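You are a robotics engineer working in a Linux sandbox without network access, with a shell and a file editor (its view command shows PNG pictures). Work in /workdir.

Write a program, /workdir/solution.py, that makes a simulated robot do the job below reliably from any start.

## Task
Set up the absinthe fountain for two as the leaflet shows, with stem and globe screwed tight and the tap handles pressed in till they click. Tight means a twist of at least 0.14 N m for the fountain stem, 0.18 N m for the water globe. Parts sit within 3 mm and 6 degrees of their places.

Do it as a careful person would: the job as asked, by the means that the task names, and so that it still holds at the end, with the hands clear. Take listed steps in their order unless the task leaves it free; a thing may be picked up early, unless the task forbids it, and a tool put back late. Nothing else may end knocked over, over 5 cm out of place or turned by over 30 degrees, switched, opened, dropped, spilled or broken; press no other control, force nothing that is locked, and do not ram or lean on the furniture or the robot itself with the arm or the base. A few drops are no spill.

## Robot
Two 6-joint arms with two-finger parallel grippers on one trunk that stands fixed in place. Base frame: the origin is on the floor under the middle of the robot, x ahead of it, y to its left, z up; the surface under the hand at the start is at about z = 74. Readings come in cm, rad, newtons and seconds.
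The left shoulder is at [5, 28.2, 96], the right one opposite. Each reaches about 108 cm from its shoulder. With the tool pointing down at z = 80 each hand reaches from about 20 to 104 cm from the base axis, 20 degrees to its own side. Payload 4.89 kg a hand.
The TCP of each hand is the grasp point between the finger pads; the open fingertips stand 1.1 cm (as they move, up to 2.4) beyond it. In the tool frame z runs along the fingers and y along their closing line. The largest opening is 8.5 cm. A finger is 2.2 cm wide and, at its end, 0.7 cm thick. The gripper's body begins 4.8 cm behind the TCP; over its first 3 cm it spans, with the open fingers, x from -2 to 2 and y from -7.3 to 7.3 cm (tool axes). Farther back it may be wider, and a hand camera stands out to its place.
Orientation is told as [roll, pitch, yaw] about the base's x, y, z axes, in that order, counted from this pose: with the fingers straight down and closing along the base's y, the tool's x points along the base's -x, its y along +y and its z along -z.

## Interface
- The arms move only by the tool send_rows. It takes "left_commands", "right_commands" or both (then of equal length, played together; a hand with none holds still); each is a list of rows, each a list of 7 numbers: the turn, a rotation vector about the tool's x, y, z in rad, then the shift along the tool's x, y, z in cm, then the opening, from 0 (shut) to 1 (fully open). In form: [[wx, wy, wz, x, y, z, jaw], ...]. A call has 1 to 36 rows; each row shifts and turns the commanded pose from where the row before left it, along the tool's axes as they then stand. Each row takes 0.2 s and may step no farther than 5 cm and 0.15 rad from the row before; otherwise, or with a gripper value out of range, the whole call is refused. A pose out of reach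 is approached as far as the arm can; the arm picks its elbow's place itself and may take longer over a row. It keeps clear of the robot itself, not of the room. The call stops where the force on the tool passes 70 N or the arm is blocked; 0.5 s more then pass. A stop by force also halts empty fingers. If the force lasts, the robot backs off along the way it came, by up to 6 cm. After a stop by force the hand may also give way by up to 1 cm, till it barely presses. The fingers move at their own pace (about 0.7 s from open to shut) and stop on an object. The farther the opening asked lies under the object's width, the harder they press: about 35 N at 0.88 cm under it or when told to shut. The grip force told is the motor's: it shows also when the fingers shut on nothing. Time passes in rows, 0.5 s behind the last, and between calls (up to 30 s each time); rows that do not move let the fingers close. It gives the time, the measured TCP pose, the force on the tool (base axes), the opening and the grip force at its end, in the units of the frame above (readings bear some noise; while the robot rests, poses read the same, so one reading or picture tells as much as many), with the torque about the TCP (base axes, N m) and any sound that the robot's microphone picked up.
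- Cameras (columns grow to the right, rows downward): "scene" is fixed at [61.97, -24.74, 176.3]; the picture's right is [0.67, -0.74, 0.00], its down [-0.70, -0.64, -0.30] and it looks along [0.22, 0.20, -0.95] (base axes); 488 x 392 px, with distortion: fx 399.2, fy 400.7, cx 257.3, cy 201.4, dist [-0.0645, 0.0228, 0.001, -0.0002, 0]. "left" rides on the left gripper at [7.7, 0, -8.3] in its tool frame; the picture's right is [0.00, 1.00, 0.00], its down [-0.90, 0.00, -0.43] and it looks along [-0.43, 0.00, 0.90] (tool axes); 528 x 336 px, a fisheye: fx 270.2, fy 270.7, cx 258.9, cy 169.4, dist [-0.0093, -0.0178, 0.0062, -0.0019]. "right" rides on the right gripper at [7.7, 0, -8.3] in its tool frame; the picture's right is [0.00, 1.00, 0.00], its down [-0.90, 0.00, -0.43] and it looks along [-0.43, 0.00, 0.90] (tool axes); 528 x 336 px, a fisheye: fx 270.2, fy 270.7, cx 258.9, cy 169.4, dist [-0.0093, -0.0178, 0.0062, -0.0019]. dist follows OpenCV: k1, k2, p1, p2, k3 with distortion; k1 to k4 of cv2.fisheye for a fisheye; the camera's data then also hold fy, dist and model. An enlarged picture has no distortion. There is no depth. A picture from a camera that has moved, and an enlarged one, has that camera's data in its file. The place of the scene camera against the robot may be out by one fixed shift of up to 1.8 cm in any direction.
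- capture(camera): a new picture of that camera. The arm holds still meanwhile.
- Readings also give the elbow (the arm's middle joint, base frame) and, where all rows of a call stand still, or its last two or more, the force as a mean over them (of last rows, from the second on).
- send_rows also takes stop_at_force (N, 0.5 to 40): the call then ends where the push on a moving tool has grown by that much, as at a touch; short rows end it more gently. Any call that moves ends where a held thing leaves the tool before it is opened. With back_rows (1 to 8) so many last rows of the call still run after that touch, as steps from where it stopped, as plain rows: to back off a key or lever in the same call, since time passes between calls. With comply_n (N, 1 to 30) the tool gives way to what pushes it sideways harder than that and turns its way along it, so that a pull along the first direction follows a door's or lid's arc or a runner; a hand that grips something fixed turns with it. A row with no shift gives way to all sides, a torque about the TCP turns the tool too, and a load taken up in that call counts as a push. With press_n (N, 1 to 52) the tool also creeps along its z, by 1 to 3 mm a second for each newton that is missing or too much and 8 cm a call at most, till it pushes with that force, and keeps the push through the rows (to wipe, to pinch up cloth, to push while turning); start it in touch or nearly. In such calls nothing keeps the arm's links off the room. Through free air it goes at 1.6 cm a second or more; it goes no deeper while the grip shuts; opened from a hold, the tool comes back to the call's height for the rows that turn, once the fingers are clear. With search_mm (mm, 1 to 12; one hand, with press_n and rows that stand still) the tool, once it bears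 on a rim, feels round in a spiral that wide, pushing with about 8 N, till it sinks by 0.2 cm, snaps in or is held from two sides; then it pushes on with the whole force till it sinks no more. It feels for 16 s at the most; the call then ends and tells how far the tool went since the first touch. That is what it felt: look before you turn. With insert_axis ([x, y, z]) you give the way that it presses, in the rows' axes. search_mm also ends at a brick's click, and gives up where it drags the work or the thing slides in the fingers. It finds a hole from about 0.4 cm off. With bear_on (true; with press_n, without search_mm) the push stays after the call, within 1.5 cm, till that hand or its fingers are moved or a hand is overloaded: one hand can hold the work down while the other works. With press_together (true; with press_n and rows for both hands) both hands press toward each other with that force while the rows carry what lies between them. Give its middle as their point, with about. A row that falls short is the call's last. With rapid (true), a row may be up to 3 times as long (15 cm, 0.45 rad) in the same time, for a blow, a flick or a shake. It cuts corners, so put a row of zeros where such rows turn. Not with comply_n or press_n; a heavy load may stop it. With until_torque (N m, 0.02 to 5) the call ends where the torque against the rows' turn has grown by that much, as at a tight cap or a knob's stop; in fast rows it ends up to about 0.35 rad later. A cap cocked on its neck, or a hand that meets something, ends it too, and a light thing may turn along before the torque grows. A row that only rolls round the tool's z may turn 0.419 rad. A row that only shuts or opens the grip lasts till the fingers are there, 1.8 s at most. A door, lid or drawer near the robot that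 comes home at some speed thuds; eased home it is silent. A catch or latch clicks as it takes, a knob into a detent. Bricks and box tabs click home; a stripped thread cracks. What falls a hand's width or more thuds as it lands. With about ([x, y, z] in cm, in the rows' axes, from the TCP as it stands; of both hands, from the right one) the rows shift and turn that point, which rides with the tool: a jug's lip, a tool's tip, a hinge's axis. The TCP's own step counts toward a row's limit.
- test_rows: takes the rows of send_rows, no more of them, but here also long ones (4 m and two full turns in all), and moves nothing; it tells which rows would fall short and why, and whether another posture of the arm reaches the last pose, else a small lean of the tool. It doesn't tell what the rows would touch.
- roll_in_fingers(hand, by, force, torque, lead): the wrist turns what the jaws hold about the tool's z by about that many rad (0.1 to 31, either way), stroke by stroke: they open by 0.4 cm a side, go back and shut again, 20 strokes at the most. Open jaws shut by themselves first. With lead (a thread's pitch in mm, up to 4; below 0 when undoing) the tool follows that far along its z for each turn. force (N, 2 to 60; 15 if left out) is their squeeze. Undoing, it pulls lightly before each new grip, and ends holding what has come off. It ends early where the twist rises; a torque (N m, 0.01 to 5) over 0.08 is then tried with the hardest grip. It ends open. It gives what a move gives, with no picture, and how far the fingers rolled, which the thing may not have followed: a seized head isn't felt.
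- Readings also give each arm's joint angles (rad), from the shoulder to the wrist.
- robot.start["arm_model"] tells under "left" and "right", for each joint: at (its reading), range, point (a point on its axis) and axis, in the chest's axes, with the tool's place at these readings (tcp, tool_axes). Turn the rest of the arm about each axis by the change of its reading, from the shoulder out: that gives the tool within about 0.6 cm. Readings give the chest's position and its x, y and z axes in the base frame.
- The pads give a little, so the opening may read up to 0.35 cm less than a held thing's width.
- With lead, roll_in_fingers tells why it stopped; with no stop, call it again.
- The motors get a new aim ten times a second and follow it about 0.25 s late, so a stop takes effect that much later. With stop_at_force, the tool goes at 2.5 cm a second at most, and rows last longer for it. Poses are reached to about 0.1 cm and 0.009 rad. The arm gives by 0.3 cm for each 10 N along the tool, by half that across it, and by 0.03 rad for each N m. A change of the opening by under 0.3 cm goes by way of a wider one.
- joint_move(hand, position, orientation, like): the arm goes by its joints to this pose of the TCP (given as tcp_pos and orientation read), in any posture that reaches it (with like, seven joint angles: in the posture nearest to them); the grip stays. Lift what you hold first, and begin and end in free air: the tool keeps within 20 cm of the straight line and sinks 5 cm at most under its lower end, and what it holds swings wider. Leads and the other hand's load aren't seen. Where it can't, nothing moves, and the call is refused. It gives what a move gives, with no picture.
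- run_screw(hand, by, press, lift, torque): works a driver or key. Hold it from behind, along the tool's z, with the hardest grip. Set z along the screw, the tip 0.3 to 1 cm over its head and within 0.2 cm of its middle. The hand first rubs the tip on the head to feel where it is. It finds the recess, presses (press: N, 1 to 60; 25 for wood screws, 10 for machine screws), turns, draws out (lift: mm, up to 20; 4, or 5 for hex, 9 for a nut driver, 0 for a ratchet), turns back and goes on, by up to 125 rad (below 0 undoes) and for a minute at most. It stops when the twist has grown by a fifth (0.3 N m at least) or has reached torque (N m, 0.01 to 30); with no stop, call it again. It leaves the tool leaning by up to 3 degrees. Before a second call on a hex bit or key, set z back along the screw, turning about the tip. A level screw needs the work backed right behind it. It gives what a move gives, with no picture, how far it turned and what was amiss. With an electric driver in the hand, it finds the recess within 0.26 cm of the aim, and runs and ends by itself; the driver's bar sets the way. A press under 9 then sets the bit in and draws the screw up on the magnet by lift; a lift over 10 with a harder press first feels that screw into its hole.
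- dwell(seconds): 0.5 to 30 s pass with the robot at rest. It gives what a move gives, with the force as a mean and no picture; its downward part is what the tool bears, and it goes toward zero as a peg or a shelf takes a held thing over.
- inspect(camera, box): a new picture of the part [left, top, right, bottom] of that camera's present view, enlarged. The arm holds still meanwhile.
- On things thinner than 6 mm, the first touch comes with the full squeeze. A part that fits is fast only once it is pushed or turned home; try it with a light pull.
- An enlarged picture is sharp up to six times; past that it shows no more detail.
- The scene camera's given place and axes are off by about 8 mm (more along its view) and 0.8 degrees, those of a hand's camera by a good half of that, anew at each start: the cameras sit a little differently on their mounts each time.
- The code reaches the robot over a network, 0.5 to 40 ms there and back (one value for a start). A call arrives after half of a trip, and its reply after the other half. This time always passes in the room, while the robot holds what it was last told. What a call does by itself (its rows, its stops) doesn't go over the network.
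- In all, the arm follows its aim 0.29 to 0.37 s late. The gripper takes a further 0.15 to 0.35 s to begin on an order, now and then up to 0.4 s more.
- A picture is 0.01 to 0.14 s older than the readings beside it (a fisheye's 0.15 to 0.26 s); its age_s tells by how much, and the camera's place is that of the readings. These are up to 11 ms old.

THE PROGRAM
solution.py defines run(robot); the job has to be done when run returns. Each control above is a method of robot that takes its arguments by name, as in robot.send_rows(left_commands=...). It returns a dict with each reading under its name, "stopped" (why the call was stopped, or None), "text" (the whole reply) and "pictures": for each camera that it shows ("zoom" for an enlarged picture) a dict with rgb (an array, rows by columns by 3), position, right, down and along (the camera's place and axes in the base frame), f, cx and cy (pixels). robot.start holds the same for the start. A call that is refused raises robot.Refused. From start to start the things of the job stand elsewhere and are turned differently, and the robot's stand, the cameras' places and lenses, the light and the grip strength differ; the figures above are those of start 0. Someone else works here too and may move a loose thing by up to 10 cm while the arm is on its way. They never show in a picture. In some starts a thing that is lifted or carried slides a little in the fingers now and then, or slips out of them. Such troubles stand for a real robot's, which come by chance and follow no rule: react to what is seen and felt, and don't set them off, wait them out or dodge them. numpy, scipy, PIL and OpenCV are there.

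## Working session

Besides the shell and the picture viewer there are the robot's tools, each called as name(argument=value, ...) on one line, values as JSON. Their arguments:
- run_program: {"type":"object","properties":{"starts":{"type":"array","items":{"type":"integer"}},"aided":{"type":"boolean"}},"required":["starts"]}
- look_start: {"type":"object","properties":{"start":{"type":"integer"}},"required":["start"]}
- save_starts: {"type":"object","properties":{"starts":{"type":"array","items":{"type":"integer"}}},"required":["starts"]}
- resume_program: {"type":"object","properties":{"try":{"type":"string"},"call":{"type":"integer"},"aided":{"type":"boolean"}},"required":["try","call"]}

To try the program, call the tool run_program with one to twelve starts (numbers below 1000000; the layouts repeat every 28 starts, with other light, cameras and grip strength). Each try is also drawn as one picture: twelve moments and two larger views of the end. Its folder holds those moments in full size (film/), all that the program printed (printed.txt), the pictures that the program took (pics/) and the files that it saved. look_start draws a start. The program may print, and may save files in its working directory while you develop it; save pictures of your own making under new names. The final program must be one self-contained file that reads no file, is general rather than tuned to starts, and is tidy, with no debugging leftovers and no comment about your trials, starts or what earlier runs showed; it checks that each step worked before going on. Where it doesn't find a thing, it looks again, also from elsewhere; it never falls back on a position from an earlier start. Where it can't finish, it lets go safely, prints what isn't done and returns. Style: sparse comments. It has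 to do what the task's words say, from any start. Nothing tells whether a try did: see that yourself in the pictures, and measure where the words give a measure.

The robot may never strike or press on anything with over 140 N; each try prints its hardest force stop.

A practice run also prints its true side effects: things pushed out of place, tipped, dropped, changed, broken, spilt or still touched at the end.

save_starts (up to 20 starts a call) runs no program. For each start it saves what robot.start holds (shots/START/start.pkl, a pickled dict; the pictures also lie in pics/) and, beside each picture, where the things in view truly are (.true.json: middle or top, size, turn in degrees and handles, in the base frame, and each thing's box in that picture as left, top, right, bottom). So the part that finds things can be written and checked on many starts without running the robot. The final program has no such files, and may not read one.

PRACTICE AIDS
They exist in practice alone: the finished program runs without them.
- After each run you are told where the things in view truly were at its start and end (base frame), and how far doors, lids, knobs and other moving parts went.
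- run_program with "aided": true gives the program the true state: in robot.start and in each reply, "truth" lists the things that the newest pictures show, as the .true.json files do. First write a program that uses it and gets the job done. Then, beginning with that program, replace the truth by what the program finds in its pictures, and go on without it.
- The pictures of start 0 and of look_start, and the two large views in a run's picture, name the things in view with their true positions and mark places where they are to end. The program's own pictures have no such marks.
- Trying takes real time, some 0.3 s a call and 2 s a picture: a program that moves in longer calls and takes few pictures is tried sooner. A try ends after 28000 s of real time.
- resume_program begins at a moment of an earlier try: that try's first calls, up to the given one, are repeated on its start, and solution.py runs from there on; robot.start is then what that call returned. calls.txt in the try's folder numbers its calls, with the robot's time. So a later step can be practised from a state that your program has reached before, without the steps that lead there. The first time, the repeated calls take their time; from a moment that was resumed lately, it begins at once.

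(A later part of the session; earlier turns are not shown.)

```bash
cd /workdir && cat src/i_plan.py
```

```text
# ---------------------------------------------------------------- choosing grips

class Hold:
    """Where the pads take a thing: the contact's place and width, and how far past it the pads end.
    down: the pitch along which that is measured; flush: the pads are first lowered onto what it lies on;
    rough: the width is only a bound; frame: the axes, within the thing's own, in which all this is given."""

    def __init__(self, z, width, reach, x=0.0, azimuths=(0,), pitches=(0, 12, *range(22, 87, 8)), squeeze=1.0,
                 play=1.0, liked=35, merit=0.0, down=0, flush=False, rough=False, frame=pose()):
        self.point, self.width, self.flush, self.rough = apply(frame, (x, 0, z)), width, flush, rough
        self.shut, self.open = 0 if rough else max(width - squeeze, 0), min(width + 2 * play, FULL_OPENING)
        self.least = 0.3 if rough else max(self.shut + 0.14, width - 0.45)
        tip = fingertip(width)
        pad = np.mgrid[-1.1:1.1:23j, 0:0:1j, tip - 3.75:tip:76j].reshape(3, -1).T
        self.grips = []
        for azimuth, pitch, roll in itertools.product(azimuths, pitches, (0, math.pi)):
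            R = tool_axes(rad(azimuth), rad(pitch), roll)
            depth = pad @ R.T @ tool_axes(rad(azimuth), rad(down))[:, 2]
            contact = pad[np.abs(depth.max() - depth - reach) < 0.05].mean(0)
            self.grips.append((self, frame @ pose((x, 0, z) - R @ contact, R), merit - 0.02 * abs(pitch - liked)))


HOLDS = {
    "stem": [Hold(13.2, 2.3, 1.6, play=1.3)],
    "bar": [Hold(1.25, 3.6, 1.0, azimuths=range(-36, 37, 18), play=0.8)],
    "handle": [Hold(3.1, 0.6, 0.85, play=0.9, liked=25, merit=0.5), Hold(3.1, 2.54, 0.85, azimuths=(90,), play=0.7)],
    "globe": [Hold(12.6, 5.8, 1.0, pitches=range(14, 105, 8), play=1.35)],
    "basket": [Hold(3.5, 5.8, 0.75, squeeze=0.6, liked=20)],
    "lid": [Hold(3.15, 1.8, 0.95, squeeze=0.7, play=0.8, liked=25)],
    "glass": [Hold(10.2, 5.7, 1.3, squeeze=0.6, play=1.4, liked=50)],
    "spoon": [Hold(0.1, 0.95, 0.8, x=2.4, azimuths=(0, 180), play=0.7, merit=0.3),
              Hold(0.1, 3.4, 0.8, x=-6.3, play=0.6),
              Hold(0.25, 0.95, 0.1, x=2.4, azimuths=(0, 180), play=0.7, merit=-3, flush=True),
              Hold(0.25, 3.4, 0.1, x=-5.6, play=0.6, merit=-3, flush=True)],
    "sugar": [Hold(0.95, 1.6, 0.7, squeeze=0.4, play=0.7)],
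}
# Further holds for a part that has toppled.
FALLEN_HOLDS = {
    "bar": [Hold(0, 1.0, 0.7, x=3.4, azimuths=(0, 180), pitches=(0, 12, 24), play=0.8, liked=0,
                 frame=pose((0, 0, 1.32), rot([a, 0, 0]))) for a in (math.pi / 2, -math.pi / 2)],
    "handle": [Hold(3.0, 2.54, 0.35, azimuths=(90,), pitches=range(60, 115, 9), down=106, play=0.7),
               Hold(3.1, 0.6, 0.85, pitches=range(32, 100, 9), down=68, play=0.9)],
    "globe": [Hold(0.85, 3.2, 0.9, pitches=range(94, 150, 9), down=180, liked=110, merit=-3)],
}
# Heights over a part's place: where it starts to enter, and where it is let go.
ENTRY = {"stem": HUB_STUD, "bar": STEM_STUD, "handle": PIN, "globe": STEM_STUD - BAR_Z, "basket": BASKET_DEPTH,
         "lid": LID_PLUG}
RELEASE = {"basket": 0.45, "spoon": 0.08, "sugar": 0.08}
LIFT, HOVER = 2.5, 1.5
# Tilts and heights at which a toppled part may be let go: it comes to stand from them, or at least onto its side.
RIGHTING = {"stem": [(0, 0), (0, 0.8)], "glass": [(0, 0), (0, 0.8)], "bar": [(35, 0), (45, 0), (55, 0)],
            "basket": [(0, 0), (20, 0), (82, 0)], "lid": [(0, 0), (25, 0), (40, 0)]}
# The twist that counts as tight, and that aimed at: more on the stem, or it would turn on with the globe.
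TWIST = {"stem": (0.14, 0.33), "globe": (0.18, 0.255)}
TURN = math.pi / 12


def grips_on(thing):
    holds = HOLDS[thing.kind] + (FALLEN_HOLDS.get(thing.kind, []) if thing.lies() else [])
    return [grip for hold in holds for grip in hold.grips]


def rough_holds(thing, whim):
    """Holds from above across a part, however it lies; the narrowest and most central ones first."""
    skin, azimuths = thing.skin(), np.radians(np.arange(0, 180, 1.5))
    centre, across = skin.mean(0), arm_plane(azimuths)[1]
    spans = across @ (skin - centre).T
    widths, rng = np.ptp(spans, axis=1), np.random.default_rng(round(100 * whim))
    ways = itertools.product(np.roll(range(len(widths)), -widths.argmin())[::10], (0, 0.27, -0.27))
    for k, aside in sorted(ways, key=lambda way: widths[way[0]] + 8 * abs(way[1]) + whim * rng.normal()):
        frame = inv(thing.T) @ pose(centre + across[k] * (spans[k].max() - widths[k] / 2), rot_z(azimuths[k]))
        reach = min(centre[2] - skin[:, 2].min() - 0.15, 1.3)
        if widths[k] < 6.5 and reach > 0.4:
            yield Hold(0, widths[k], reach + fingertip(widths[k]) - fingertip(0.7 * widths[k]),
                       aside * thing.shape.radius, (0, 180), range(5, 76, 10), play=0.5, rough=True, frame=frame)


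def lift_of(thing):
    """A long thing that lies sags between the pads, and is lifted higher."""
    return 7.0 if thing.lies() and thing.kind in TWIST else LIFT


def alike(T, shape):
    """The poses in which the shape looks as it does at T."""
    count = shape.turns or 24
    return np.array([T @ pose(R=rot_z(2 * math.pi * k / count)) for k in range(count)])


def aligned(T, reference, shape):
    """Of the poses that look like T, the one nearest the reference."""
    a = yaw_of(inv(T) @ reference)
    return T @ pose(R=rot_z(a - wrap(a, 2 * math.pi / shape.turns) if shape.turns else a))


def room_along(world, hand, poses, ways, opening, near, skip=()):
    """The slack at five points of straight ways that start at the poses; negative where the arm cannot follow."""
    T = np.repeat(poses[:, None], 5, 1)
    T[..., :3, 3] += np.reshape(ways, (-1, 1, 3)) * vec(0, 0.15, 0.35, 0.6, 1)[:, None]
    q = joints_for(hand, T).reshape(len(poses), 5, 6)
    free = (joint_room(q).min(1) > 0.02 + 0.15 * world.margin) & (np.abs(np.diff(q, axis=1)).max((1, 2)) < 0.5)
    room = np.full((len(poses), 5), -99.0)
    for k in np.array_split(np.flatnonzero(free), 1 + free.sum() // 60) if free.any() else ():
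        room[k] = world.slack(hand, q[k].reshape(-1, 6), opening, skip, near=near).reshape(-1, 5)
    return room


def ways_out(world, hand, tools, opening, near):
    """For tool poses at a thing: the best way to draw the open fingers off it, and the slack on that way."""
    back, each = -tools[:, :3, 2], np.arange(len(tools))
    ways = 7 * unit([back, back + UP, back * [1, 1, 0] + 0.25 * UP])
    rooms = np.array([room_along(world, hand, tools, way, opening, near) for way in ways])
    best = (rooms[..., 1:].min(-1) + vec(0.1, 0, 0)[:, None]).argmax(0)
    return ways[best, each], rooms[best, each].min(-1)


class Stances:
    """For each hand, grip and like pose of a thing: how good the arm's stance is, and its way out.
    start: where given, only the hands and grips count that can take the thing from those stances."""

    def __init__(self, world, thing, T, rise, grips=None, start=None):
        self.grips = start.grips if start else grips or grips_on(thing)
        self.merits = np.array([[merit] for _, _, merit in self.grips])
        self.poses, self.rise = alike(T, thing.shape), rise
        self.tools = np.array([self.poses @ G for _, G, _ in self.grips])
        self.score = np.full((2, *self.tools.shape[:2]), -np.inf)
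        self.way_out = np.zeros((*self.score.shape, 3))
        actual, thing.T = thing.T, T
        near, holds = world.touching(thing), dict.fromkeys(hold for hold, _, _ in self.grips)
        for (h, hand), hold in itertools.product(enumerate(HANDS), holds):
            q = joints_for(hand, self.tools).reshape(*self.tools.shape[:2], 6)
            usable = joint_room(q) > 0.04 + 0.2 * world.margin
            if start:
                usable &= np.isfinite(start.score[h]).any(-1, keepdims=True)
            g, k = np.nonzero(usable & np.array([[grip[0] is hold] for grip in self.grips]))
            held = room_along(world, hand, self.tools[g, k], rise * UP, hold.width, near, [thing]).min(1)
            g, k, held = (a[held > world.margin] for a in (g, k, held))
            self.way_out[h, g, k], room = ways_out(world, hand, self.tools[g, k], hold.open, near)
            room = np.minimum(held, room)
            ease = np.minimum(room, 2) + 2 * np.minimum(joint_room(q[g, k]), 0.55)
            self.score[h, g, k] = np.where(room > world.margin, ease, -np.inf)
        thing.T = actual

    def any(self):
        return np.isfinite(self.score).any()

    def arcs(self):
        """For a round thing: over how many turns, clockwise from each, the grip stays good."""
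        good = np.isfinite(self.score)
        return np.cumprod([np.roll(good, n, -1) for n in range(1, 10)], 0).sum(0) * good

    def worth(self, twisting):
        worth, arcs = self.score + self.merits, self.arcs()
        return np.where((arcs >= 3) & (self.merits > -2), worth + 0.45 * arcs, -np.inf) if twisting else worth

    def rule_out(self, h, g, k):
        """Drops a stance and those close to it."""
        self.score[h, np.einsum("gkij,ij->gk", self.tools[..., :3, :3], self.tools[g, k, :3, :3]) > 2.8] = -np.inf


class Plan:
    """One grip (the thing's pose in the tool frame) from the thing's pose at the start to a goal."""

    def __init__(self, thing, start, end, h, g, j, k):
        self.thing, self.hand, self.hold, self.grip = thing, HANDS[h], start.grips[g][0], inv(start.grips[g][1])
        self.start, self.goal, self.way_in, self.final = start.poses[j], end.poses[k], start.way_out[h, g, j], False


def any_of(plans):
    return next(filter(None, plans), None)


def best_plan(world, thing, start, end, whim, twisting=False):
    """The best grip that suits both ends and has free ways. whim: how much chance may add to a grip's worth."""
    luck = whim * np.random.default_rng(round(100 * whim)).normal(size=(*start.score.shape[:2], 1))
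    for _ in range(8):
        total = end.worth(twisting) + luck + (0 if end is start else start.score.max(-1, keepdims=True))
        if not np.isfinite(total.max()):
            break
        h, g, k = np.unravel_index(total.argmax(), total.shape)
        j = k if end is start else start.score[h, g].argmax()
        plan = Plan(thing, start, end, h, g, j, k)
        hand, grasp, load = plan.hand, start.tools[g, j], apply(plan.grip, thing.shape.skin)
        lifted, arrival = shifted(grasp, start.rise * UP), shifted(end.tools[g, k], end.rise * UP)
        if world.route(hand, world.arms[hand].T, shifted(grasp, plan.way_in), plan.hold.open) is None:
            start.rule_out(h, g, j)
        elif end is not start and world.route(hand, lifted, arrival, plan.hold.width, load, [thing]) is None:
            end.rule_out(h, g, k)
        else:
            return plan
    return None


def free_spots(world, thing, count):
    """Places on the table with room round them, between the arms and near the thing."""
    cells = table_cells(world, 3) + TABLE_Z * UP
    others = [t for t in world.standing() if t is not thing]
    gap = world.distance(cells + UP, np.full(len(cells), 15.0), others, floor=False)
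    gap = np.minimum(gap, world.from_rim(cells)) - np.ptp(thing.shape.box[:, 0]) / 2
    merit = np.minimum(gap, 6) - 0.08 * np.linalg.norm(cells[:, :2] - (62, 0), axis=1)
    merit = np.where(gap > 1.5, merit - 0.03 * np.linalg.norm(cells - thing.middle(), axis=1), -np.inf)
    for _ in range(count):
        if np.isfinite(merit.max()):
            spot = cells[merit.argmax()]
            merit[np.linalg.norm(cells - spot, axis=1) < 13] = -np.inf
            yield spot


def plan_aside(world, thing, start, onward, whim, later):
    """A grip that stands the thing on a free spot, from which one of the onward grips can take it later."""
    for spot in free_spots(world, thing, 4) if start.any() else ():
        for first in range(0, 24 // len(start.poses), 2):
            T = pose(spot, rot_z(first * TURN))
            if np.isfinite(Stances(later, thing, T, LIFT).score + onward).any():
                plan = best_plan(world, thing, start, Stances(world, thing, T, LIFT, start=start), whim)
                if plan is not None:
                    return plan
    return None


def plan_laid(world, thing, start, R, height, whim):
    """A grip that sets the thing on a free spot, tilted as R is and, if it can, with its top toward a hand."""
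    hands = [hand for hand, score in zip(HANDS, start.score) if np.isfinite(score).any()]
    top = R[:, 2] if abs(R[2, 2]) < 0.97 else R[:, 0]
    for spot, lean, hand in itertools.product(free_spots(world, thing, 3), (math.pi, 2.2, -2.2, 1.4, -1.4, 0), hands):
        way = spot - arm_foot(hand)
        turn = rot_z(math.atan2(way[1], way[0]) + lean - math.atan2(top[1], top[0]))
        T = shifted(resting(thing.shape, rotvec(turn @ R), height), spot)
        plan = best_plan(world, thing, start, Stances(world, thing, T, LIFT, start=start), whim)
        if plan is not None:
            return plan
    return None


def righted(thing, hold):
    """Attitudes and heights to which a turn about the hold's closing line brings a thing nearer to standing."""
    R, tilt, across = thing.T[:3, :3], tilt_of(thing.T), (thing.T @ hold.grips[0][1])[:3, 1]
    if not thing.lies():
        return [(R, 0.0), (R, 0.8)]
    axes = [axis for axis in (across, -across) if np.cross(R[:, 2], UP) @ axis > -0.1 and abs(axis @ R[:, 2]) < 0.15]
    return [(rot((tilt - rad(left)) * axis) @ R, height) for left, height in RIGHTING.get(thing.kind, [])
            for axis in axes if rad(left) < tilt - 0.7]


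def plan_rough(world, thing, whim):
    """A rough grip that takes a fallen part to a free spot: nearer to standing or, failing that, as it lies."""
    turned_only = None
    for hold in rough_holds(thing, whim):
        start = Stances(world, thing, thing.T, lift_of(thing), hold.grips)
        plan = any_of(plan_laid(world, thing, start, R, height, whim) for R, height in righted(thing, hold))
        if plan is not None:
            return plan
        if thing.lies():
            turned_only = turned_only or plan_laid(world, thing, start, thing.T[:3, :3], 0.0, whim)
    return turned_only


def plan_move(world, thing, goal, whim=0.0):
    """A grip that takes the thing to its goal, or else to a spot from which another grip does."""
    twisting = thing.kind in TWIST
    start = Stances(world, thing, thing.T, lift_of(thing))
    end = Stances(world, thing, shifted(goal, RELEASE.get(thing.kind, 0) * UP), ENTRY.get(thing.kind, 0) + HOVER)
    plan = best_plan(world, thing, start, end, whim, twisting)
    if plan is not None:
        plan.final = True
    elif start.any() and np.isfinite(end.worth(twisting)).any():
        plan = plan_aside(world, thing, start, end.worth(twisting).max(-1, keepdims=True), whim, world)
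        if plan is None and thing.lies():
            plan = plan_laid(world, thing, start, thing.T[:3, :3], 0.0, whim)
    return plan


def plan_again(world, thing, whim):
    """A grip on a part that sits on its place."""
    stances = Stances(world, thing, thing.T, 0.0)
    return best_plan(world, thing, stances, stances, whim, thing.kind in TWIST)


def best_turn(world, arm, goal, rise):
    """Of the poses that look like the goal, the one to which the hand best brings its load as it sits."""
    stances = Stances(world, arm.load, goal, rise, [(arm.plan.hold, inv(arm.grip), 0.0)])
    worth = (stances.score + 0.2 * stances.arcs())[HANDS.index(arm.hand), 0]
    if not np.isfinite(worth).any():
        raise Trouble(f"the {arm.load.kind} cannot be put down as it sits in the fingers")
    return stances.poses[np.argmax(worth - [0.5 * angle_between(T, arm.T) for T in stances.tools[0]])]


def free_arc(world, arm, axis):
    """How far the hand can turn its load clockwise about an upright axis, with the fingers shut or open."""
    poses = np.array([turned(arm.T, -k * TURN * UP, axis) for k in range(10)])
    near, hold = world.touching(arm.load), arm.plan.hold
    free = np.r_[True, np.abs(np.diff(joints_for(arm.hand, poses), axis=0)).max(1) < 0.7]
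    for opening in (hold.width, hold.open):
        free &= room_along(world, arm.hand, poses, -0.6 * UP, opening, near, [arm.load]).min(1) > world.margin / 2
    return TURN * np.cumprod(free[1:]).sum()
```

```bash
cd /workdir && cat src/j_hands.py
```

```text
# ---------------------------------------------------------------- taking, placing and fastening

IN_FINGERS = vec(0.4, 0.06, 0.4, 0.025, 0.12, 0.025)
IN_PLACE = vec(0.3, 0.3, 0.06, 0.004, 0.004, 0.02)
GIVE = 0.02
# How steeply the free hand's camera is to look down at a part, where a low view won't do.
DIPS = {"spoon": 0.8}
LEAD = 0.125 / (2 * math.pi)
# How far over its place a part may stop and yet have entered.
ENTERED = {"stem": 0.88, "bar": 0.35, "handle": 1.1, "globe": 0.8, "basket": 1.2, "lid": 0.3}
PECKS = [0 * UP] + [r * heading(a + 2 * r) for r in (0.1, 0.2, 0.3) for a in np.arange(5) * 0.8 * math.pi]


def take(rig, plan):
    world, hand, thing = rig.world, plan.hand, plan.thing
    arm = rig.arms[hand]
    arm.opening, arm.plan = plan.hold.open, plan
    planned = plan.start @ inv(plan.grip)
    rig.travel(hand, shifted(planned, plan.way_in))
    if measure(world, [rig.zoom(hand, thing.skin())], thing, freedom_of(thing)) < FAINT:
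        raise Lost(thing, "is no longer where it was seen")
    plan.start = aligned(thing.T, plan.start, thing.shape)
    grasp = plan.start @ inv(plan.grip)
    if norm(grasp[:3, 3] - planned[:3, 3]) > 1:
        raise Trouble(f"the {thing.kind} has been shifted")
    if rig.line(hand, shifted(grasp, 0.05 * plan.way_in), 0.5, stop_at_force=4):
        rig.line(hand, shifted(grasp, plan.way_in))
        raise Trouble(f"the fingers met something on their way to the {thing.kind}")
    rig.settle(hand, apply(plan.grip, plan.hold.point), apply(plan.start, plan.hold.point), 0.09)
    if plan.hold.flush:
        lower(rig, hand, 0.6, 1.5)
    close_on(rig, plan)


def close_on(rig, plan):
    arm, thing, hold = rig.arms[plan.hand], plan.thing, plan.hold
    rig.jaws(plan.hand, hold.shut)
    if not hold.least < arm.width < hold.width + 0.35:
        let_go(rig, plan)
        raise Lost(thing, "was not between the fingers as planned")
    grip = inv(arm.T) @ aligned(thing.T, arm.T @ plan.grip, thing.shape)
    arm.load, arm.grip = thing, shifted(grip, vec(0, -apply(grip, hold.point)[1], 0))
    arm.swing = 0.4 if lift_of(thing) > LIFT else 0.0


def release(rig, plan):
    arm = rig.arms[plan.hand]
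    arm.load = None
    if arm.opening != plan.hold.open:
        rig.jaws(plan.hand, plan.hold.open)
        arm.aim = arm.T


def let_go(rig, plan):
    world, hand = rig.world, plan.hand
    arm = rig.arms[hand]
    release(rig, plan)
    way = ways_out(world, hand, arm.T[None], arm.opening, world.touching(plan.thing))[0][0]
    if rig.shift(hand, way, 0.5, stop_at_force=2.5):
        rig.jaws(hand, min(arm.opening + 1, FULL_OPENING))
        rig.shift(hand, way + 2 * UP, 0.5, stop_at_force=5)


def lift(rig, plan):
    if rig.shift(plan.hand, lift_of(plan.thing) * UP, 0.4, stop_at_force=12):
        raise Trouble(f"the {plan.thing.kind} does not come away")


def watch(rig, hand, target, skip, dip=0.35, again=False):
    """Takes a hand to where its camera sees a point from the side of the other camera, or of its own last view."""
    eye = (rig.arms[hand if again else other(hand)].T @ MOUNT)[None, :3, 3]
    return any(vantage(rig, rig.world.but(arms_apart=apart), hand, target, (24, 32, 42, 54, 68), dip, eye, skip)
               for apart in (7, 3))


def close_ups(rig, thing, support):
    near = [] if support is None else support.skin()
    near = [p for p in near if norm(p - thing.middle()) < thing.shape.radius + 7]
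    return [rig.zoom(hand, np.vstack([thing.skin(), *near])) for hand in HANDS]


def measure_support(world, views, support):
    """Measures what a part goes on, and makes the pictures agree on it. One picture alone tells no depth."""
    before, shown = support.T, np.array([len(outline(world, view, support)[0]) for view in views])
    x, y, _ = support.middle() - views[shown.argmax()].T[:3, 3]
    freedom = IN_PLACE * vec(1 if shown.min() > 0.2 * shown.max() else 0.03, 1, 1, 1, 1, 1)
    share = measure(world, views, support, freedom, pose(support.middle(), rot_z(math.atan2(y, x))), 0.2)
    if support.kind == "base":
        carry_along(world, before)
    if share < FAINT:
        raise Lost(support, "is no longer at its place")
    for view in views:
        register(world, view, support)


def measure_load(rig, hand, support):
    """Finds how the held thing sits in the fingers, and where the thing under it stands."""
    arm = rig.arms[hand]
    thing, views = arm.load, close_ups(rig, arm.load, support)
    if support is not None:
        measure_support(rig.world, views, support)
    frame = arm.T @ pose(arm.pinch())
    step = 0.4 / max(norm(thing.middle() - frame[:3, 3]), 1)
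    share = measure(rig.world, views, thing, IN_FINGERS, frame, swings=np.arange(step, 0.25 + arm.swing, step))
    if share > FAINT:
        arm.grip, arm.swing = inv(arm.T) @ thing.T, 0.0
    elif support is not None:
        raise Trouble(f"the {thing.kind} does not show as it should in the fingers")


def carry(rig, hand, goal, height, support=None):
    """Takes the load to a height over a goal and looks at it there; again, if it has pivoted on the way."""
    arm = rig.arms[hand]
    for _ in range(3):
        grip = arm.grip
        rig.travel(hand, shifted(goal @ inv(grip), height * UP))
        watch(rig, other(hand), goal[:3, 3] + height * UP, [support], DIPS.get(arm.load.kind, 0.35))
        measure_load(rig, hand, support)
        if angle_between(grip, arm.grip) < 0.14:
            break
        go_home(rig, [other(hand)])
        goal = best_turn(rig.world.but(margin=0.15), arm, goal, height)


def hold_over(rig, hand, goal, height):
    arm = rig.arms[hand]
    thing = arm.load
    T = shifted(aligned(goal, thing.T, thing.shape), height * UP)
    if rig.line(hand, shifted(T @ inv(arm.grip), arm.aim[:3, 3] - arm.T[:3, 3]), 0.5, stop_at_force=5):
        raise Trouble(f"the {thing.kind} met something over its place")
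    rig.settle(hand, arm.grip[:3, 3], T[:3, 3], 0.05)


def offset(thing, goal):
    return thing.middle() - apply(goal, thing.shape.middle)


def lower(rig, hand, depth, force):
    count, aim = max(1, math.ceil(depth / 0.09)), rig.arms[hand].aim
    way = [shifted(aim, -UP * depth * k / count) for k in range(1, count + 1)]
    return rig.follow({hand: way}, stop_at_force=force)


def give(arm, push=None):
    """The shift that relieves the hand of sideways force and, if asked, leaves it pushing down with that force."""
    excess, z = arm.force * [1, 1, 0] if push is None else arm.force - push * UP, arm.T[:3, 2]
    return GIVE * (0.6 * excess + (excess @ z) * z)


def bed(rig, hand, goal):
    """Lowers the held part till it bears on something or hangs where it is let go; returns its height over goal."""
    arm = rig.arms[hand]
    thing, left = arm.load, np.inf
    floor = RELEASE.get(thing.kind, -0.3)
    for _ in range(6):
        stopped = lower(rig, hand, offset(thing, goal)[2] - floor, 3)
        before, left = left, offset(thing, goal)[2]
        if not stopped or before - left < 0.08 or left < max(floor, 0) + 0.12:
            break
        rig.follow({hand: [shifted(arm.aim, give(arm) + 0.05 * UP)]})
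    return left


def insert(rig, hand, place):
    """Feels round for the stud or the hole."""
    kind, entry = place.kind, ENTRY[place.kind]
    for n, peck in enumerate(PECKS):
        if n % 5 == 1:
            watch(rig, other(hand), place.goal()[:3, 3] + entry * UP, [place.on.thing], again=True)
            measure_load(rig, hand, place.on.thing)
        hold_over(rig, hand, shifted(place.goal(), peck), entry + 0.35)
        left = bed(rig, hand, place.goal())
        if left < ENTERED[kind]:
            return
        rig.shift(hand, (entry + 0.45 - min(left, entry + 0.2)) * UP, 0.3)
    raise Trouble(f"the {kind} does not go down onto its place")


def lay(rig, hand, place):
    """Lowers the part, and does so again with an allowance where the hand strays on its way down."""
    thing, allowance = rig.arms[hand].load, place.allowance
    for n in range(4):
        hold_over(rig, hand, shifted(place.goal(), allowance), 0.35)
        if bed(rig, hand, place.goal()) > 0.35:
            raise Trouble(f"the {thing.kind} does not go down onto its place")
        stray = (thing.T - place.goal())[:3, 3] * [1, 1, 0] - place.allowance
        if norm(stray) < 0.08 + 0.03 * n:
            break
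        allowance = allowance - 0.6 * stray


def put(rig, plan, place):
    hand, thing, entry = plan.hand, plan.thing, ENTRY.get(place.kind, 0)
    goal = aligned(place.goal(), plan.goal, thing.shape)
    carry(rig, hand, goal, entry + HOVER + RELEASE.get(thing.kind, 0), place.on.thing)
    hold_over(rig, hand, place.goal(), entry + 0.6)
    measure_load(rig, hand, place.on.thing)
    (insert if entry else lay)(rig, hand, place)


def set_down(rig, plan, goal):
    hand, thing = plan.hand, plan.thing
    if norm(offset(thing, goal)[:2]) > 0.5 or angle_between(aligned(goal, thing.T, thing.shape), thing.T) > 0.1:
        go_home(rig, [other(hand)])
        carry(rig, hand, goal, LIFT)
        hold_over(rig, hand, goal, 1.4)
    lower(rig, hand, offset(thing, goal)[2] + 0.4, 2.5)
    let_go(rig, plan)


def put_aside(rig, plan):
    """Stands the held thing on a free spot or puts it back; failing both, lowers it where it is."""
    arm, thing = rig.arms[plan.hand], plan.thing
    goals = [pose(spot, rot_z(yaw_of(plan.start))) for spot in free_spots(rig.world, thing, 3)]
    goals.insert(len(goals) if thing.kind in TWIST or tilt_of(plan.start) > 0.3 else 0, plan.start)
    go_home(rig, [other(plan.hand)])
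    for goal in goals:
        try:
            return set_down(rig, plan, goal if goal is plan.start else best_turn(rig.world, arm, goal, LIFT))
        except Trouble:
            if arm.load is None:
                raise
    lower(rig, plan.hand, thing.skin()[:, 2].min() - TABLE_Z + 0.5, 2.5)
    let_go(rig, plan)


def tighten(rig, plan, axis, arc, twists):
    """Turns on by small steps, bearing down so that the base stays, and notes the twists that it meets."""
    arm, first = rig.arms[plan.hand], len(twists)
    for _ in range(round(arc / 0.035)):
        rig.follow({plan.hand: [turned(shifted(arm.aim, give(arm, 9)), -0.035 * UP, axis)]}, still=0)
        twists.append(arm.torque[2] + np.cross(arm.T[:3, 3] - axis, arm.force)[2] / 100)
        if is_tight(plan.thing, twists) or (len(twists) > first + 3 and max(twists[-4:]) < 0.07):
            break


def is_tight(thing, twists):
    least, wanted = TWIST[thing.kind]
    return max(twists) > wanted or sum(twist > 1.25 * least for twist in twists) > 12


def screw(rig, plan, goal, least_arc):
    """Turns the part clockwise, stroke by stroke, following its thread down. Returns whether it got tight:
    with less room than least_arc it is only started on its thread."""
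    hand, thing = plan.hand, plan.thing
    arm = rig.arms[hand]
    first, pinch, sink = arm.T, arm.pinch(), max(offset(thing, goal)[2], 0)
    arc, skew, twists = free_arc(rig.world, arm, apply(first, pinch)), 0 * UP, [0.0]
    for _ in range(math.ceil(50 / arc) if arc else 0):
        start, seated = shifted(arm.aim, give(arm)), twists[-1] > 0.12
        axis, drop = apply(start, pinch), min(LEAD * arc, sink) * UP
        if not seated:
            way = [shifted(turned(start, -s * arc * UP, axis), s * (skew - drop)) for s in eased(arc, 0.085, 0.02)]
            seated = rig.follow({hand: way}, until_torque=0.11)
        if seated:
            tighten(rig, plan, apply(arm.T, pinch), arc - yaw_of(first @ inv(arm.T)), twists)
        else:
            skew = skew + give(arm)
        if is_tight(thing, twists) or arc < least_arc:
            return is_tight(thing, twists)
        release(rig, plan)
        turn = yaw_of(first @ inv(arm.T))
        first, sink = shifted(first, -min(LEAD * turn, sink) * UP), max(sink - LEAD * turn, 0)
        axis = apply(first, pinch)
        rig.follow({hand: [turned(first, (s - 1) * turn * UP, axis) for s in eased(turn, 0.14, 0.05)]})
        rig.settle(hand, pinch, axis, 0.12, 2)
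        close_on(rig, plan)
    return False


def press(rig, plan):
    """Pushes the handle down till it clicks; a fresh grip frees one that is held askew."""
    arm = rig.arms[plan.hand]
    for n in range(3):
        if n and not rig.latched:
            close_on(rig, plan)
        for push in (6, 8, 10, 10 + 6 * n, 10 + 6 * n):
            if not rig.latched:
                rig.follow({plan.hand: [shifted(arm.aim, give(arm, push))]}, still=3)
        release(rig, plan)
```

```bash
cd /workdir && grep -n "PLAN\|CHECK\|TROUBLE\|twists" runs/017_start19/dbg.txt | cut -c1-200; echo; grep -n "PLAN\|CHECK\|TROUBLE\|twists" runs/017_start8/dbg.txt | cut -c1-200
```

```text
37:[37 58s] PLAN stem left pitch 38  hold 0 True at [75.7, 24.5, 84.4] wall 262 cpu 70
137:[121 323s] < twists [0.0, 0.17, 0.22, 0.22, 0.23, 0.23, 0.24, 0.26, 0.26, 0.23, 0.19, 0.2, 0.15, 0.18, 0.17, 0.04, 0.1, 0.16, 0.24, 0.28]
156:[133 344s] < CHECK stem seen True done True miss [0.0, 0.0, 0.0] [0.0, 0.0, -0.0]
161:[139 353s] PLAN bar left pitch 38  hold 0 True at [63.1, 4.9, 75.1] wall 548 cpu 75
231:[171 418s] < CHECK bar seen True done False miss [-0.07, -0.02, 0.01] [-0.4, -0.7, 1.9]
247:[182 437s] < CHECK bar seen True done False miss [-0.15, -0.05, 0.02] [0.3, -0.3, 2.7]
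251:[184 446s] PLAN bar left pitch 38  hold 0 False at [81.7, -0.2, 94.1] wall 659 cpu 81
281:[195 470s] < CHECK bar seen True done False miss [-0.08, -0.0, 0.07] [-0.2, -0.3, 4.4]
297:[206 489s] < CHECK bar seen True done False miss [-0.17, -0.06, 0.05] [0.0, -0.1, 3.8]
301:[208 498s] PLAN bar left pitch 38  hold 0 False at [81.7, -0.3, 94.1] wall 716 cpu 84
321:[219 522s] < CHECK bar seen True done False miss [-0.1, 0.02, 0.08] [-0.2, -0.2, 3.9]
337:[230 541s] < CHECK bar seen True done False miss [-0.17, -0.05, 0.03] [0.1, -0.3, 3.6]
341:[232 549s] PLAN bar left pitch 38  hold 0 False at [81.7, -0.2, 94.1] wall 772 cpu 88
361:[243 574s] < CHECK bar seen True done True miss [0.0, 0.0, 0.0] [0.0, 0.0, 4.0]
367:[250 584s] PLAN handle right pitch 22  hold 0 True at [71.7, 15.5, 75.9] wall 818 cpu 90
429:[275 635s] < CHECK handle seen True done True miss [0.0, -0.0, 0.0] [0.0, 0.0, 1.2]
435:[282 646s] PLAN handle left pitch 38  hold 1 True at [62.3, 33.5, 75.9] wall 900 cpu 95
510:[308 697s] < CHECK handle seen True done True miss [0.0, -0.0, 0.0] [0.0, 0.0, 2.7]
516:[315 708s] PLAN globe left pitch 38  hold 0 True at [85.8, 33.6, 82.0] wall 981 cpu 102
649:[384 927s] < twists [0.0, 0.23, 0.24, 0.3]
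667:[395 945s] < CHECK bar seen True done True miss [0.0, 0.0, 0.0] [0.0, 0.0, 4.6]
692:[405 961s] < CHECK globe seen True done True miss [0.0, 0.0, 0.0] [0.0, 0.0, 0.0]
697:[411 970s] PLAN basket left pitch 22  hold 0 True at [68.2, -13.1, 76.0] wall 1389 cpu 117
733:[431 1015s] < CHECK basket seen True done True miss [0.0, 0.0, 0.0] [0.0, 0.0, 0.0]
739:[438 1024s] PLAN lid right pitch 22  hold 0 True at [96.1, -13.7, 76.0] wall 1460 cpu 120
805:[464 1072s] < CHECK lid seen True done True miss [0.0, 0.0, 0.0] [0.0, 0.0, 0.0]
811:[471 1083s] PLAN glass left pitch 54  hold 0 True at [82.2, -26.8, 79.3] wall 1537 cpu 125
884:[496 1131s] < CHECK glass seen True done True miss [-0.01, -0.03, 0.03] [0.4, -0.5, 0.0]
889:[502 1143s] PLAN glass right pitch 46  hold 0 True at [94.8, -29.2, 79.3] wall 1623 cpu 134
900:[504 1151s] TROUBLE glass the glass is no longer where it was seen
941:[524 1202s] PLAN glass right pitch 54 flip hold 0 True at [87.3, -29.3, 79.3] wall 1690 cpu 142
990:[553 1266s] < CHECK glass seen True done True miss [0.07, -0.01, -0.04] [0.2, -0.1, -0.0]
995:[559 1278s] PLAN spoon right pitch 38  hold 0 True at [70.8, -26.6, 75.2] wall 1791 cpu 147
1071:[591 1332s] < CHECK spoon seen True done True miss [0.07, -0.02, -0.01] [-0.1, -0.2, 0.1]
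1077:[598 1343s] PLAN spoon right pitch 38  hold 0 True at [64.1, -27.6, 75.2] wall 1881 cpu 153
1129:[618 1382s] < CHECK spoon seen True done True miss [0.02, 0.05, 0.0] [-0.1, -0.0, 0.1]
1135:[625 1393s] PLAN sugar right pitch 46  hold 0 True at [81.0, -19.5, 74.8] wall 1952 cpu 158
1192:[654 1447s] < CHECK sugar seen True done True miss [-0.01, 0.07, -0.03] [0.2, -0.1, 0.7]
1198:[661 1458s] PLAN sugar left pitch 54 flip hold 0 True at [92.5, 5.5, 74.8] wall 2041 cpu 162
1235:[682 1496s] < CHECK sugar seen True done True miss [-0.07, -0.07, -0.03] [-0.1, -0.2, 2.2]
1245:[687 1508s] < CHECK stem seen True done True miss [0.0, 0.0, 0.0] [0.0, -0.0, -0.0]
1251:[689 1508s] < CHECK bar seen True done True miss [0.0, 0.0, 0.0] [0.0, 0.0, 4.8]
1277:[691 1508s] < CHECK handle seen True done True miss [0.0, 0.0, 0.0] [-0.0, 0.0, 1.0]
1303:[693 1508s] < CHECK handle seen True done True miss [0.0, 0.0, 0.0] [-0.0, 0.0, 1.3]
1309:[695 1508s] < CHECK globe seen True done True miss [0.0, 0.0, 0.0] [0.0, 0.0, 0.0]
1315:[697 1508s] < CHECK basket seen True done True miss [0.0, 0.0, 0.0] [0.0, 0.0, 0.0]
1329:[699 1508s] < CHECK lid seen True done True miss [0.0, 0.0, 0.0] [0.0, 0.0, 0.0]
1343:[701 1508s] < CHECK glass seen True done True miss [0.04, -0.0, 0.03] [-0.1, -0.2, -0.0]
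1357:[703 1508s] < CHECK glass seen True done True miss [0.12, 0.01, -0.06] [0.0, -0.4, 0.0]
1371:[705 1508s] < CHECK spoon seen True done True miss [0.04, -0.02, -0.08] [0.0, -0.1, 0.1]
1385:[707 1508s] < CHECK spoon seen True done True miss [-0.03, 0.06, -0.01] [-0.2, -0.1, 0.2]
1401:[709 1508s] < CHECK sugar seen True done True miss [-0.12, 0.06, 0.0] [0.2, -0.1, 1.6]
1417:[711 1508s] < CHECK sugar seen True done True miss [0.01, -0.06, -0.06] [-0.2, -0.3, 1.9]

37:[37 55s] PLAN stem right pitch 38  hold 0 True at [98.0, -11.5, 84.4] wall 275 cpu 75
147:[124 326s] < twists [0.0, 0.19, 0.2, 0.24, 0.28, 0.24, 0.23, 0.29, 0.23, 0.2, 0.17, 0.18, 0.18, 0.18, 0.05, 0.12, 0.16, 0.2]
166:[136 347s] < CHECK stem seen True done True miss [0.0, 0.0, 0.0] [0.0, 0.0, -0.0]
171:[142 355s] PLAN bar left pitch 30  hold 0 True at [82.4, 3.0, 75.1] wall 561 cpu 80
276:[186 440s] < CHECK bar seen True done False miss [0.01, 0.18, 0.07] [-0.3, -0.6, -4.2]
292:[197 461s] < CHECK bar seen True done False miss [0.08, 0.06, 0.08] [-0.1, -0.1, -5.2]
296:[199 469s] PLAN bar left pitch 38  hold 0 False at [70.9, -10.0, 94.2] wall 700 cpu 89
314:[210 492s] < CHECK bar seen True done True miss [0.0, 0.0, 0.0] [0.0, 0.0, -0.0]
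320:[217 501s] PLAN handle left pitch 22  hold 0 True at [85.0, 13.6, 75.9] wall 743 cpu 91
402:[250 563s] < CHECK handle seen True done True miss [-0.0, -0.0, 0.0] [-0.0, 0.0, 0.1]
408:[257 574s] PLAN handle left pitch 30  hold 1 True at [94.4, 12.3, 75.9] wall 840 cpu 97
488:[278 619s] < CHECK handle seen True done True miss [-0.0, -0.0, 0.0] [0.0, 0.0, 4.2]
494:[285 630s] TROUBLE globe the globe cannot be taken to its place as it was seen
558:[304 676s] TROUBLE globe the globe cannot be taken to its place as it was seen
622:[323 740s] TROUBLE globe the globe cannot be taken to its place as it was seen
686:[342 803s] TROUBLE globe the globe cannot be taken to its place as it was seen
750:[361 868s] TROUBLE globe the globe cannot be taken to its place as it was seen
756:[365 868s] PLAN glass right pitch 46  hold 0 True at [50.6, -16.3, 79.3] wall 1254 cpu 207
803:[388 943s] < CHECK glass seen True done True miss [-0.02, -0.02, 0.04] [-0.1, 0.1, 0.0]
808:[394 954s] PLAN glass left pitch 46  hold 0 True at [34.6, 2.5, 79.3] wall 1334 cpu 214
854:[416 1002s] < CHECK glass seen True done True miss [-0.07, 0.02, 0.03] [0.0, -0.1, 0.0]
859:[422 1010s] PLAN spoon left pitch 38  hold 0 True at [47.6, 1.6, 75.2] wall 1407 cpu 219
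914:[445 1056s] < CHECK spoon seen True done True miss [-0.01, 0.07, 0.01] [0.3, 0.0, 0.0]
920:[452 1068s] PLAN spoon right pitch 38  hold 0 True at [46.9, 8.4, 75.2] wall 1482 cpu 224
983:[475 1110s] < CHECK spoon seen True done True miss [-0.07, 0.0, 0.01] [-0.0, -0.1, 0.1]
989:[482 1121s] PLAN sugar left pitch 38  hold 0 False at [58.4, 7.0, 74.8] wall 1556 cpu 229
1024:[504 1169s] PLAN sugar left pitch 62 flip hold 0 True at [58.0, 5.9, 74.8] wall 1612 cpu 232
1062:[526 1217s] < CHECK sugar seen True done True miss [0.02, 0.01, -0.04] [-0.1, -0.1, 0.3]
1068:[533 1229s] PLAN sugar left pitch 46  hold 0 True at [41.1, -11.0, 74.8] wall 1686 cpu 235
1124:[557 1270s] < CHECK sugar seen True done True miss [0.04, -0.01, 0.01] [-0.1, -0.1, 1.9]
1134:[562 1281s] < CHECK stem seen True done True miss [0.0, 0.0, 0.0] [0.0, 0.0, -0.0]
1148:[564 1281s] < CHECK bar seen True done True miss [0.0, 0.0, 0.0] [0.0, 0.0, 0.5]
1174:[566 1281s] < CHECK handle seen True done True miss [-0.0, -0.0, 0.0] [0.0, -0.0, 0.3]
1200:[568 1281s] < CHECK handle seen True done False miss [-0.0, -0.0, -0.02] [0.9, 0.3, 7.7]
1214:[570 1281s] < CHECK glass seen True done True miss [-0.04, -0.03, 0.01] [0.3, -0.2, -0.0]
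1228:[572 1281s] < CHECK glass seen True done True miss [-0.05, 0.0, -0.03] [0.2, -0.3, -0.0]
1252:[574 1281s] < CHECK spoon seen True done True miss [0.0, 0.1, -0.04] [0.1, 0.1, 0.3]
1266:[576 1281s] < CHECK spoon seen True done True miss [-0.05, -0.07, -0.07] [-0.1, -0.2, 0.0]
1290:[578 1281s] < CHECK sugar seen True done True miss [-0.03, -0.04, -0.03] [-0.1, -0.1, 3.4]
1296:[580 1281s] < CHECK sugar seen True done True miss [-0.0, 0.03, -0.02] [-0.2, -0.1, 1.1]
1321:[588 1306s] < CHECK handle seen True done False miss [-0.01, -0.01, -0.02] [1.0, -0.2, 7.4]
1325:[590 1315s] PLAN handle left pitch 22  hold 0 False at [64.6, -10.2, 95.5] wall 1831 cpu 258
1344:[601 1338s] < CHECK handle seen True done False miss [0.01, 0.01, -0.05] [0.4, 0.5, 6.9]
1372:[612 1357s] < CHECK handle seen True done False miss [-0.0, -0.04, -0.03] [1.0, 0.2, 8.2]
1376:[614 1365s] PLAN handle left pitch 22  hold 0 False at [64.6, -10.2, 95.5] wall 1897 cpu 261
1395:[625 1389s] < CHECK handle seen True done False miss [0.01, 0.01, -0.05] [0.5, 0.6, 6.8]
1423:[636 1408s] < CHECK handle seen True done False miss [-0.02, -0.04, -0.03] [1.0, -0.1, 8.8]
1427:[638 1416s] PLAN handle left pitch 22  hold 0 False at [64.6, -10.2, 95.5] wall 1963 cpu 266
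1446:[649 1439s] < CHECK handle seen True done False miss [0.02, 0.01, -0.06] [0.5, 0.7, 6.8]
1474:[660 1458s] < CHECK handle seen True done False miss [0.0, -0.03, -0.03] [1.1, 0.1, 8.9]
1478:[662 1466s] PLAN handle left pitch 22  hold 0 False at [64.6, -10.1, 95.5] wall 2030 cpu 269
1497:[673 1489s] < CHECK handle seen True done False miss [0.01, 0.01, -0.06] [0.4, 0.5, 6.9]
1525:[684 1508s] < CHECK handle seen True done False miss [0.01, -0.05, -0.03] [0.9, 0.1, 7.6]
1529:[686 1516s] PLAN handle left pitch 22  hold 0 False at [64.6, -10.1, 95.5] wall 2096 cpu 273
1548:[697 1540s] < CHECK handle seen True done False miss [0.01, 0.01, -0.05] [0.5, 0.7, 6.8]
1576:[708 1558s] < CHECK handle seen True done False miss [0.02, -0.05, -0.03] [1.0, 0.4, 7.0]
1580:[710 1567s] PLAN handle left pitch 22  hold 0 False at [64.6, -10.0, 95.5] wall 2157 cpu 277
1599:[721 1590s] < CHECK handle seen True done False miss [0.01, 0.01, -0.04] [0.5, 0.6, 6.9]
1627:[732 1609s] < CHECK handle seen True done False miss [0.02, -0.04, -0.03] [1.0, 0.5, 7.0]
1631:[734 1618s] PLAN handle left pitch 22  hold 0 False at [64.6, -10.0, 95.5] wall 2215 cpu 281
1650:[745 1641s] < CHECK handle seen True done False miss [0.01, 0.01, -0.05] [0.5, 0.5, 6.9]
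1678:[756 1660s] < CHECK handle seen True done False miss [0.02, -0.06, -0.03] [0.8, 0.4, 6.8]
1682:[758 1668s] PLAN handle left pitch 22  hold 0 False at [64.6, -9.9, 95.5] wall 2273 cpu 285
1701:[769 1691s] < CHECK handle seen True done False miss [0.02, 0.01, -0.05] [0.4, 0.6, 6.8]
1729:[780 1710s] < CHECK handle seen True done False miss [0.0, -0.05, -0.03] [1.0, 0.2, 6.3]
1733:[782 1718s] PLAN handle left pitch 22  hold 0 False at [64.6, -9.9, 95.5] wall 2335 cpu 288
1752:[793 1741s] < CHECK handle seen True done False miss [0.01, 0.02, -0.05] [0.4, 0.6, 6.8]
1780:[804 1760s] < CHECK handle seen True done True miss [-0.0, -0.0, 0.0] [0.0, -0.0, 5.4]
```

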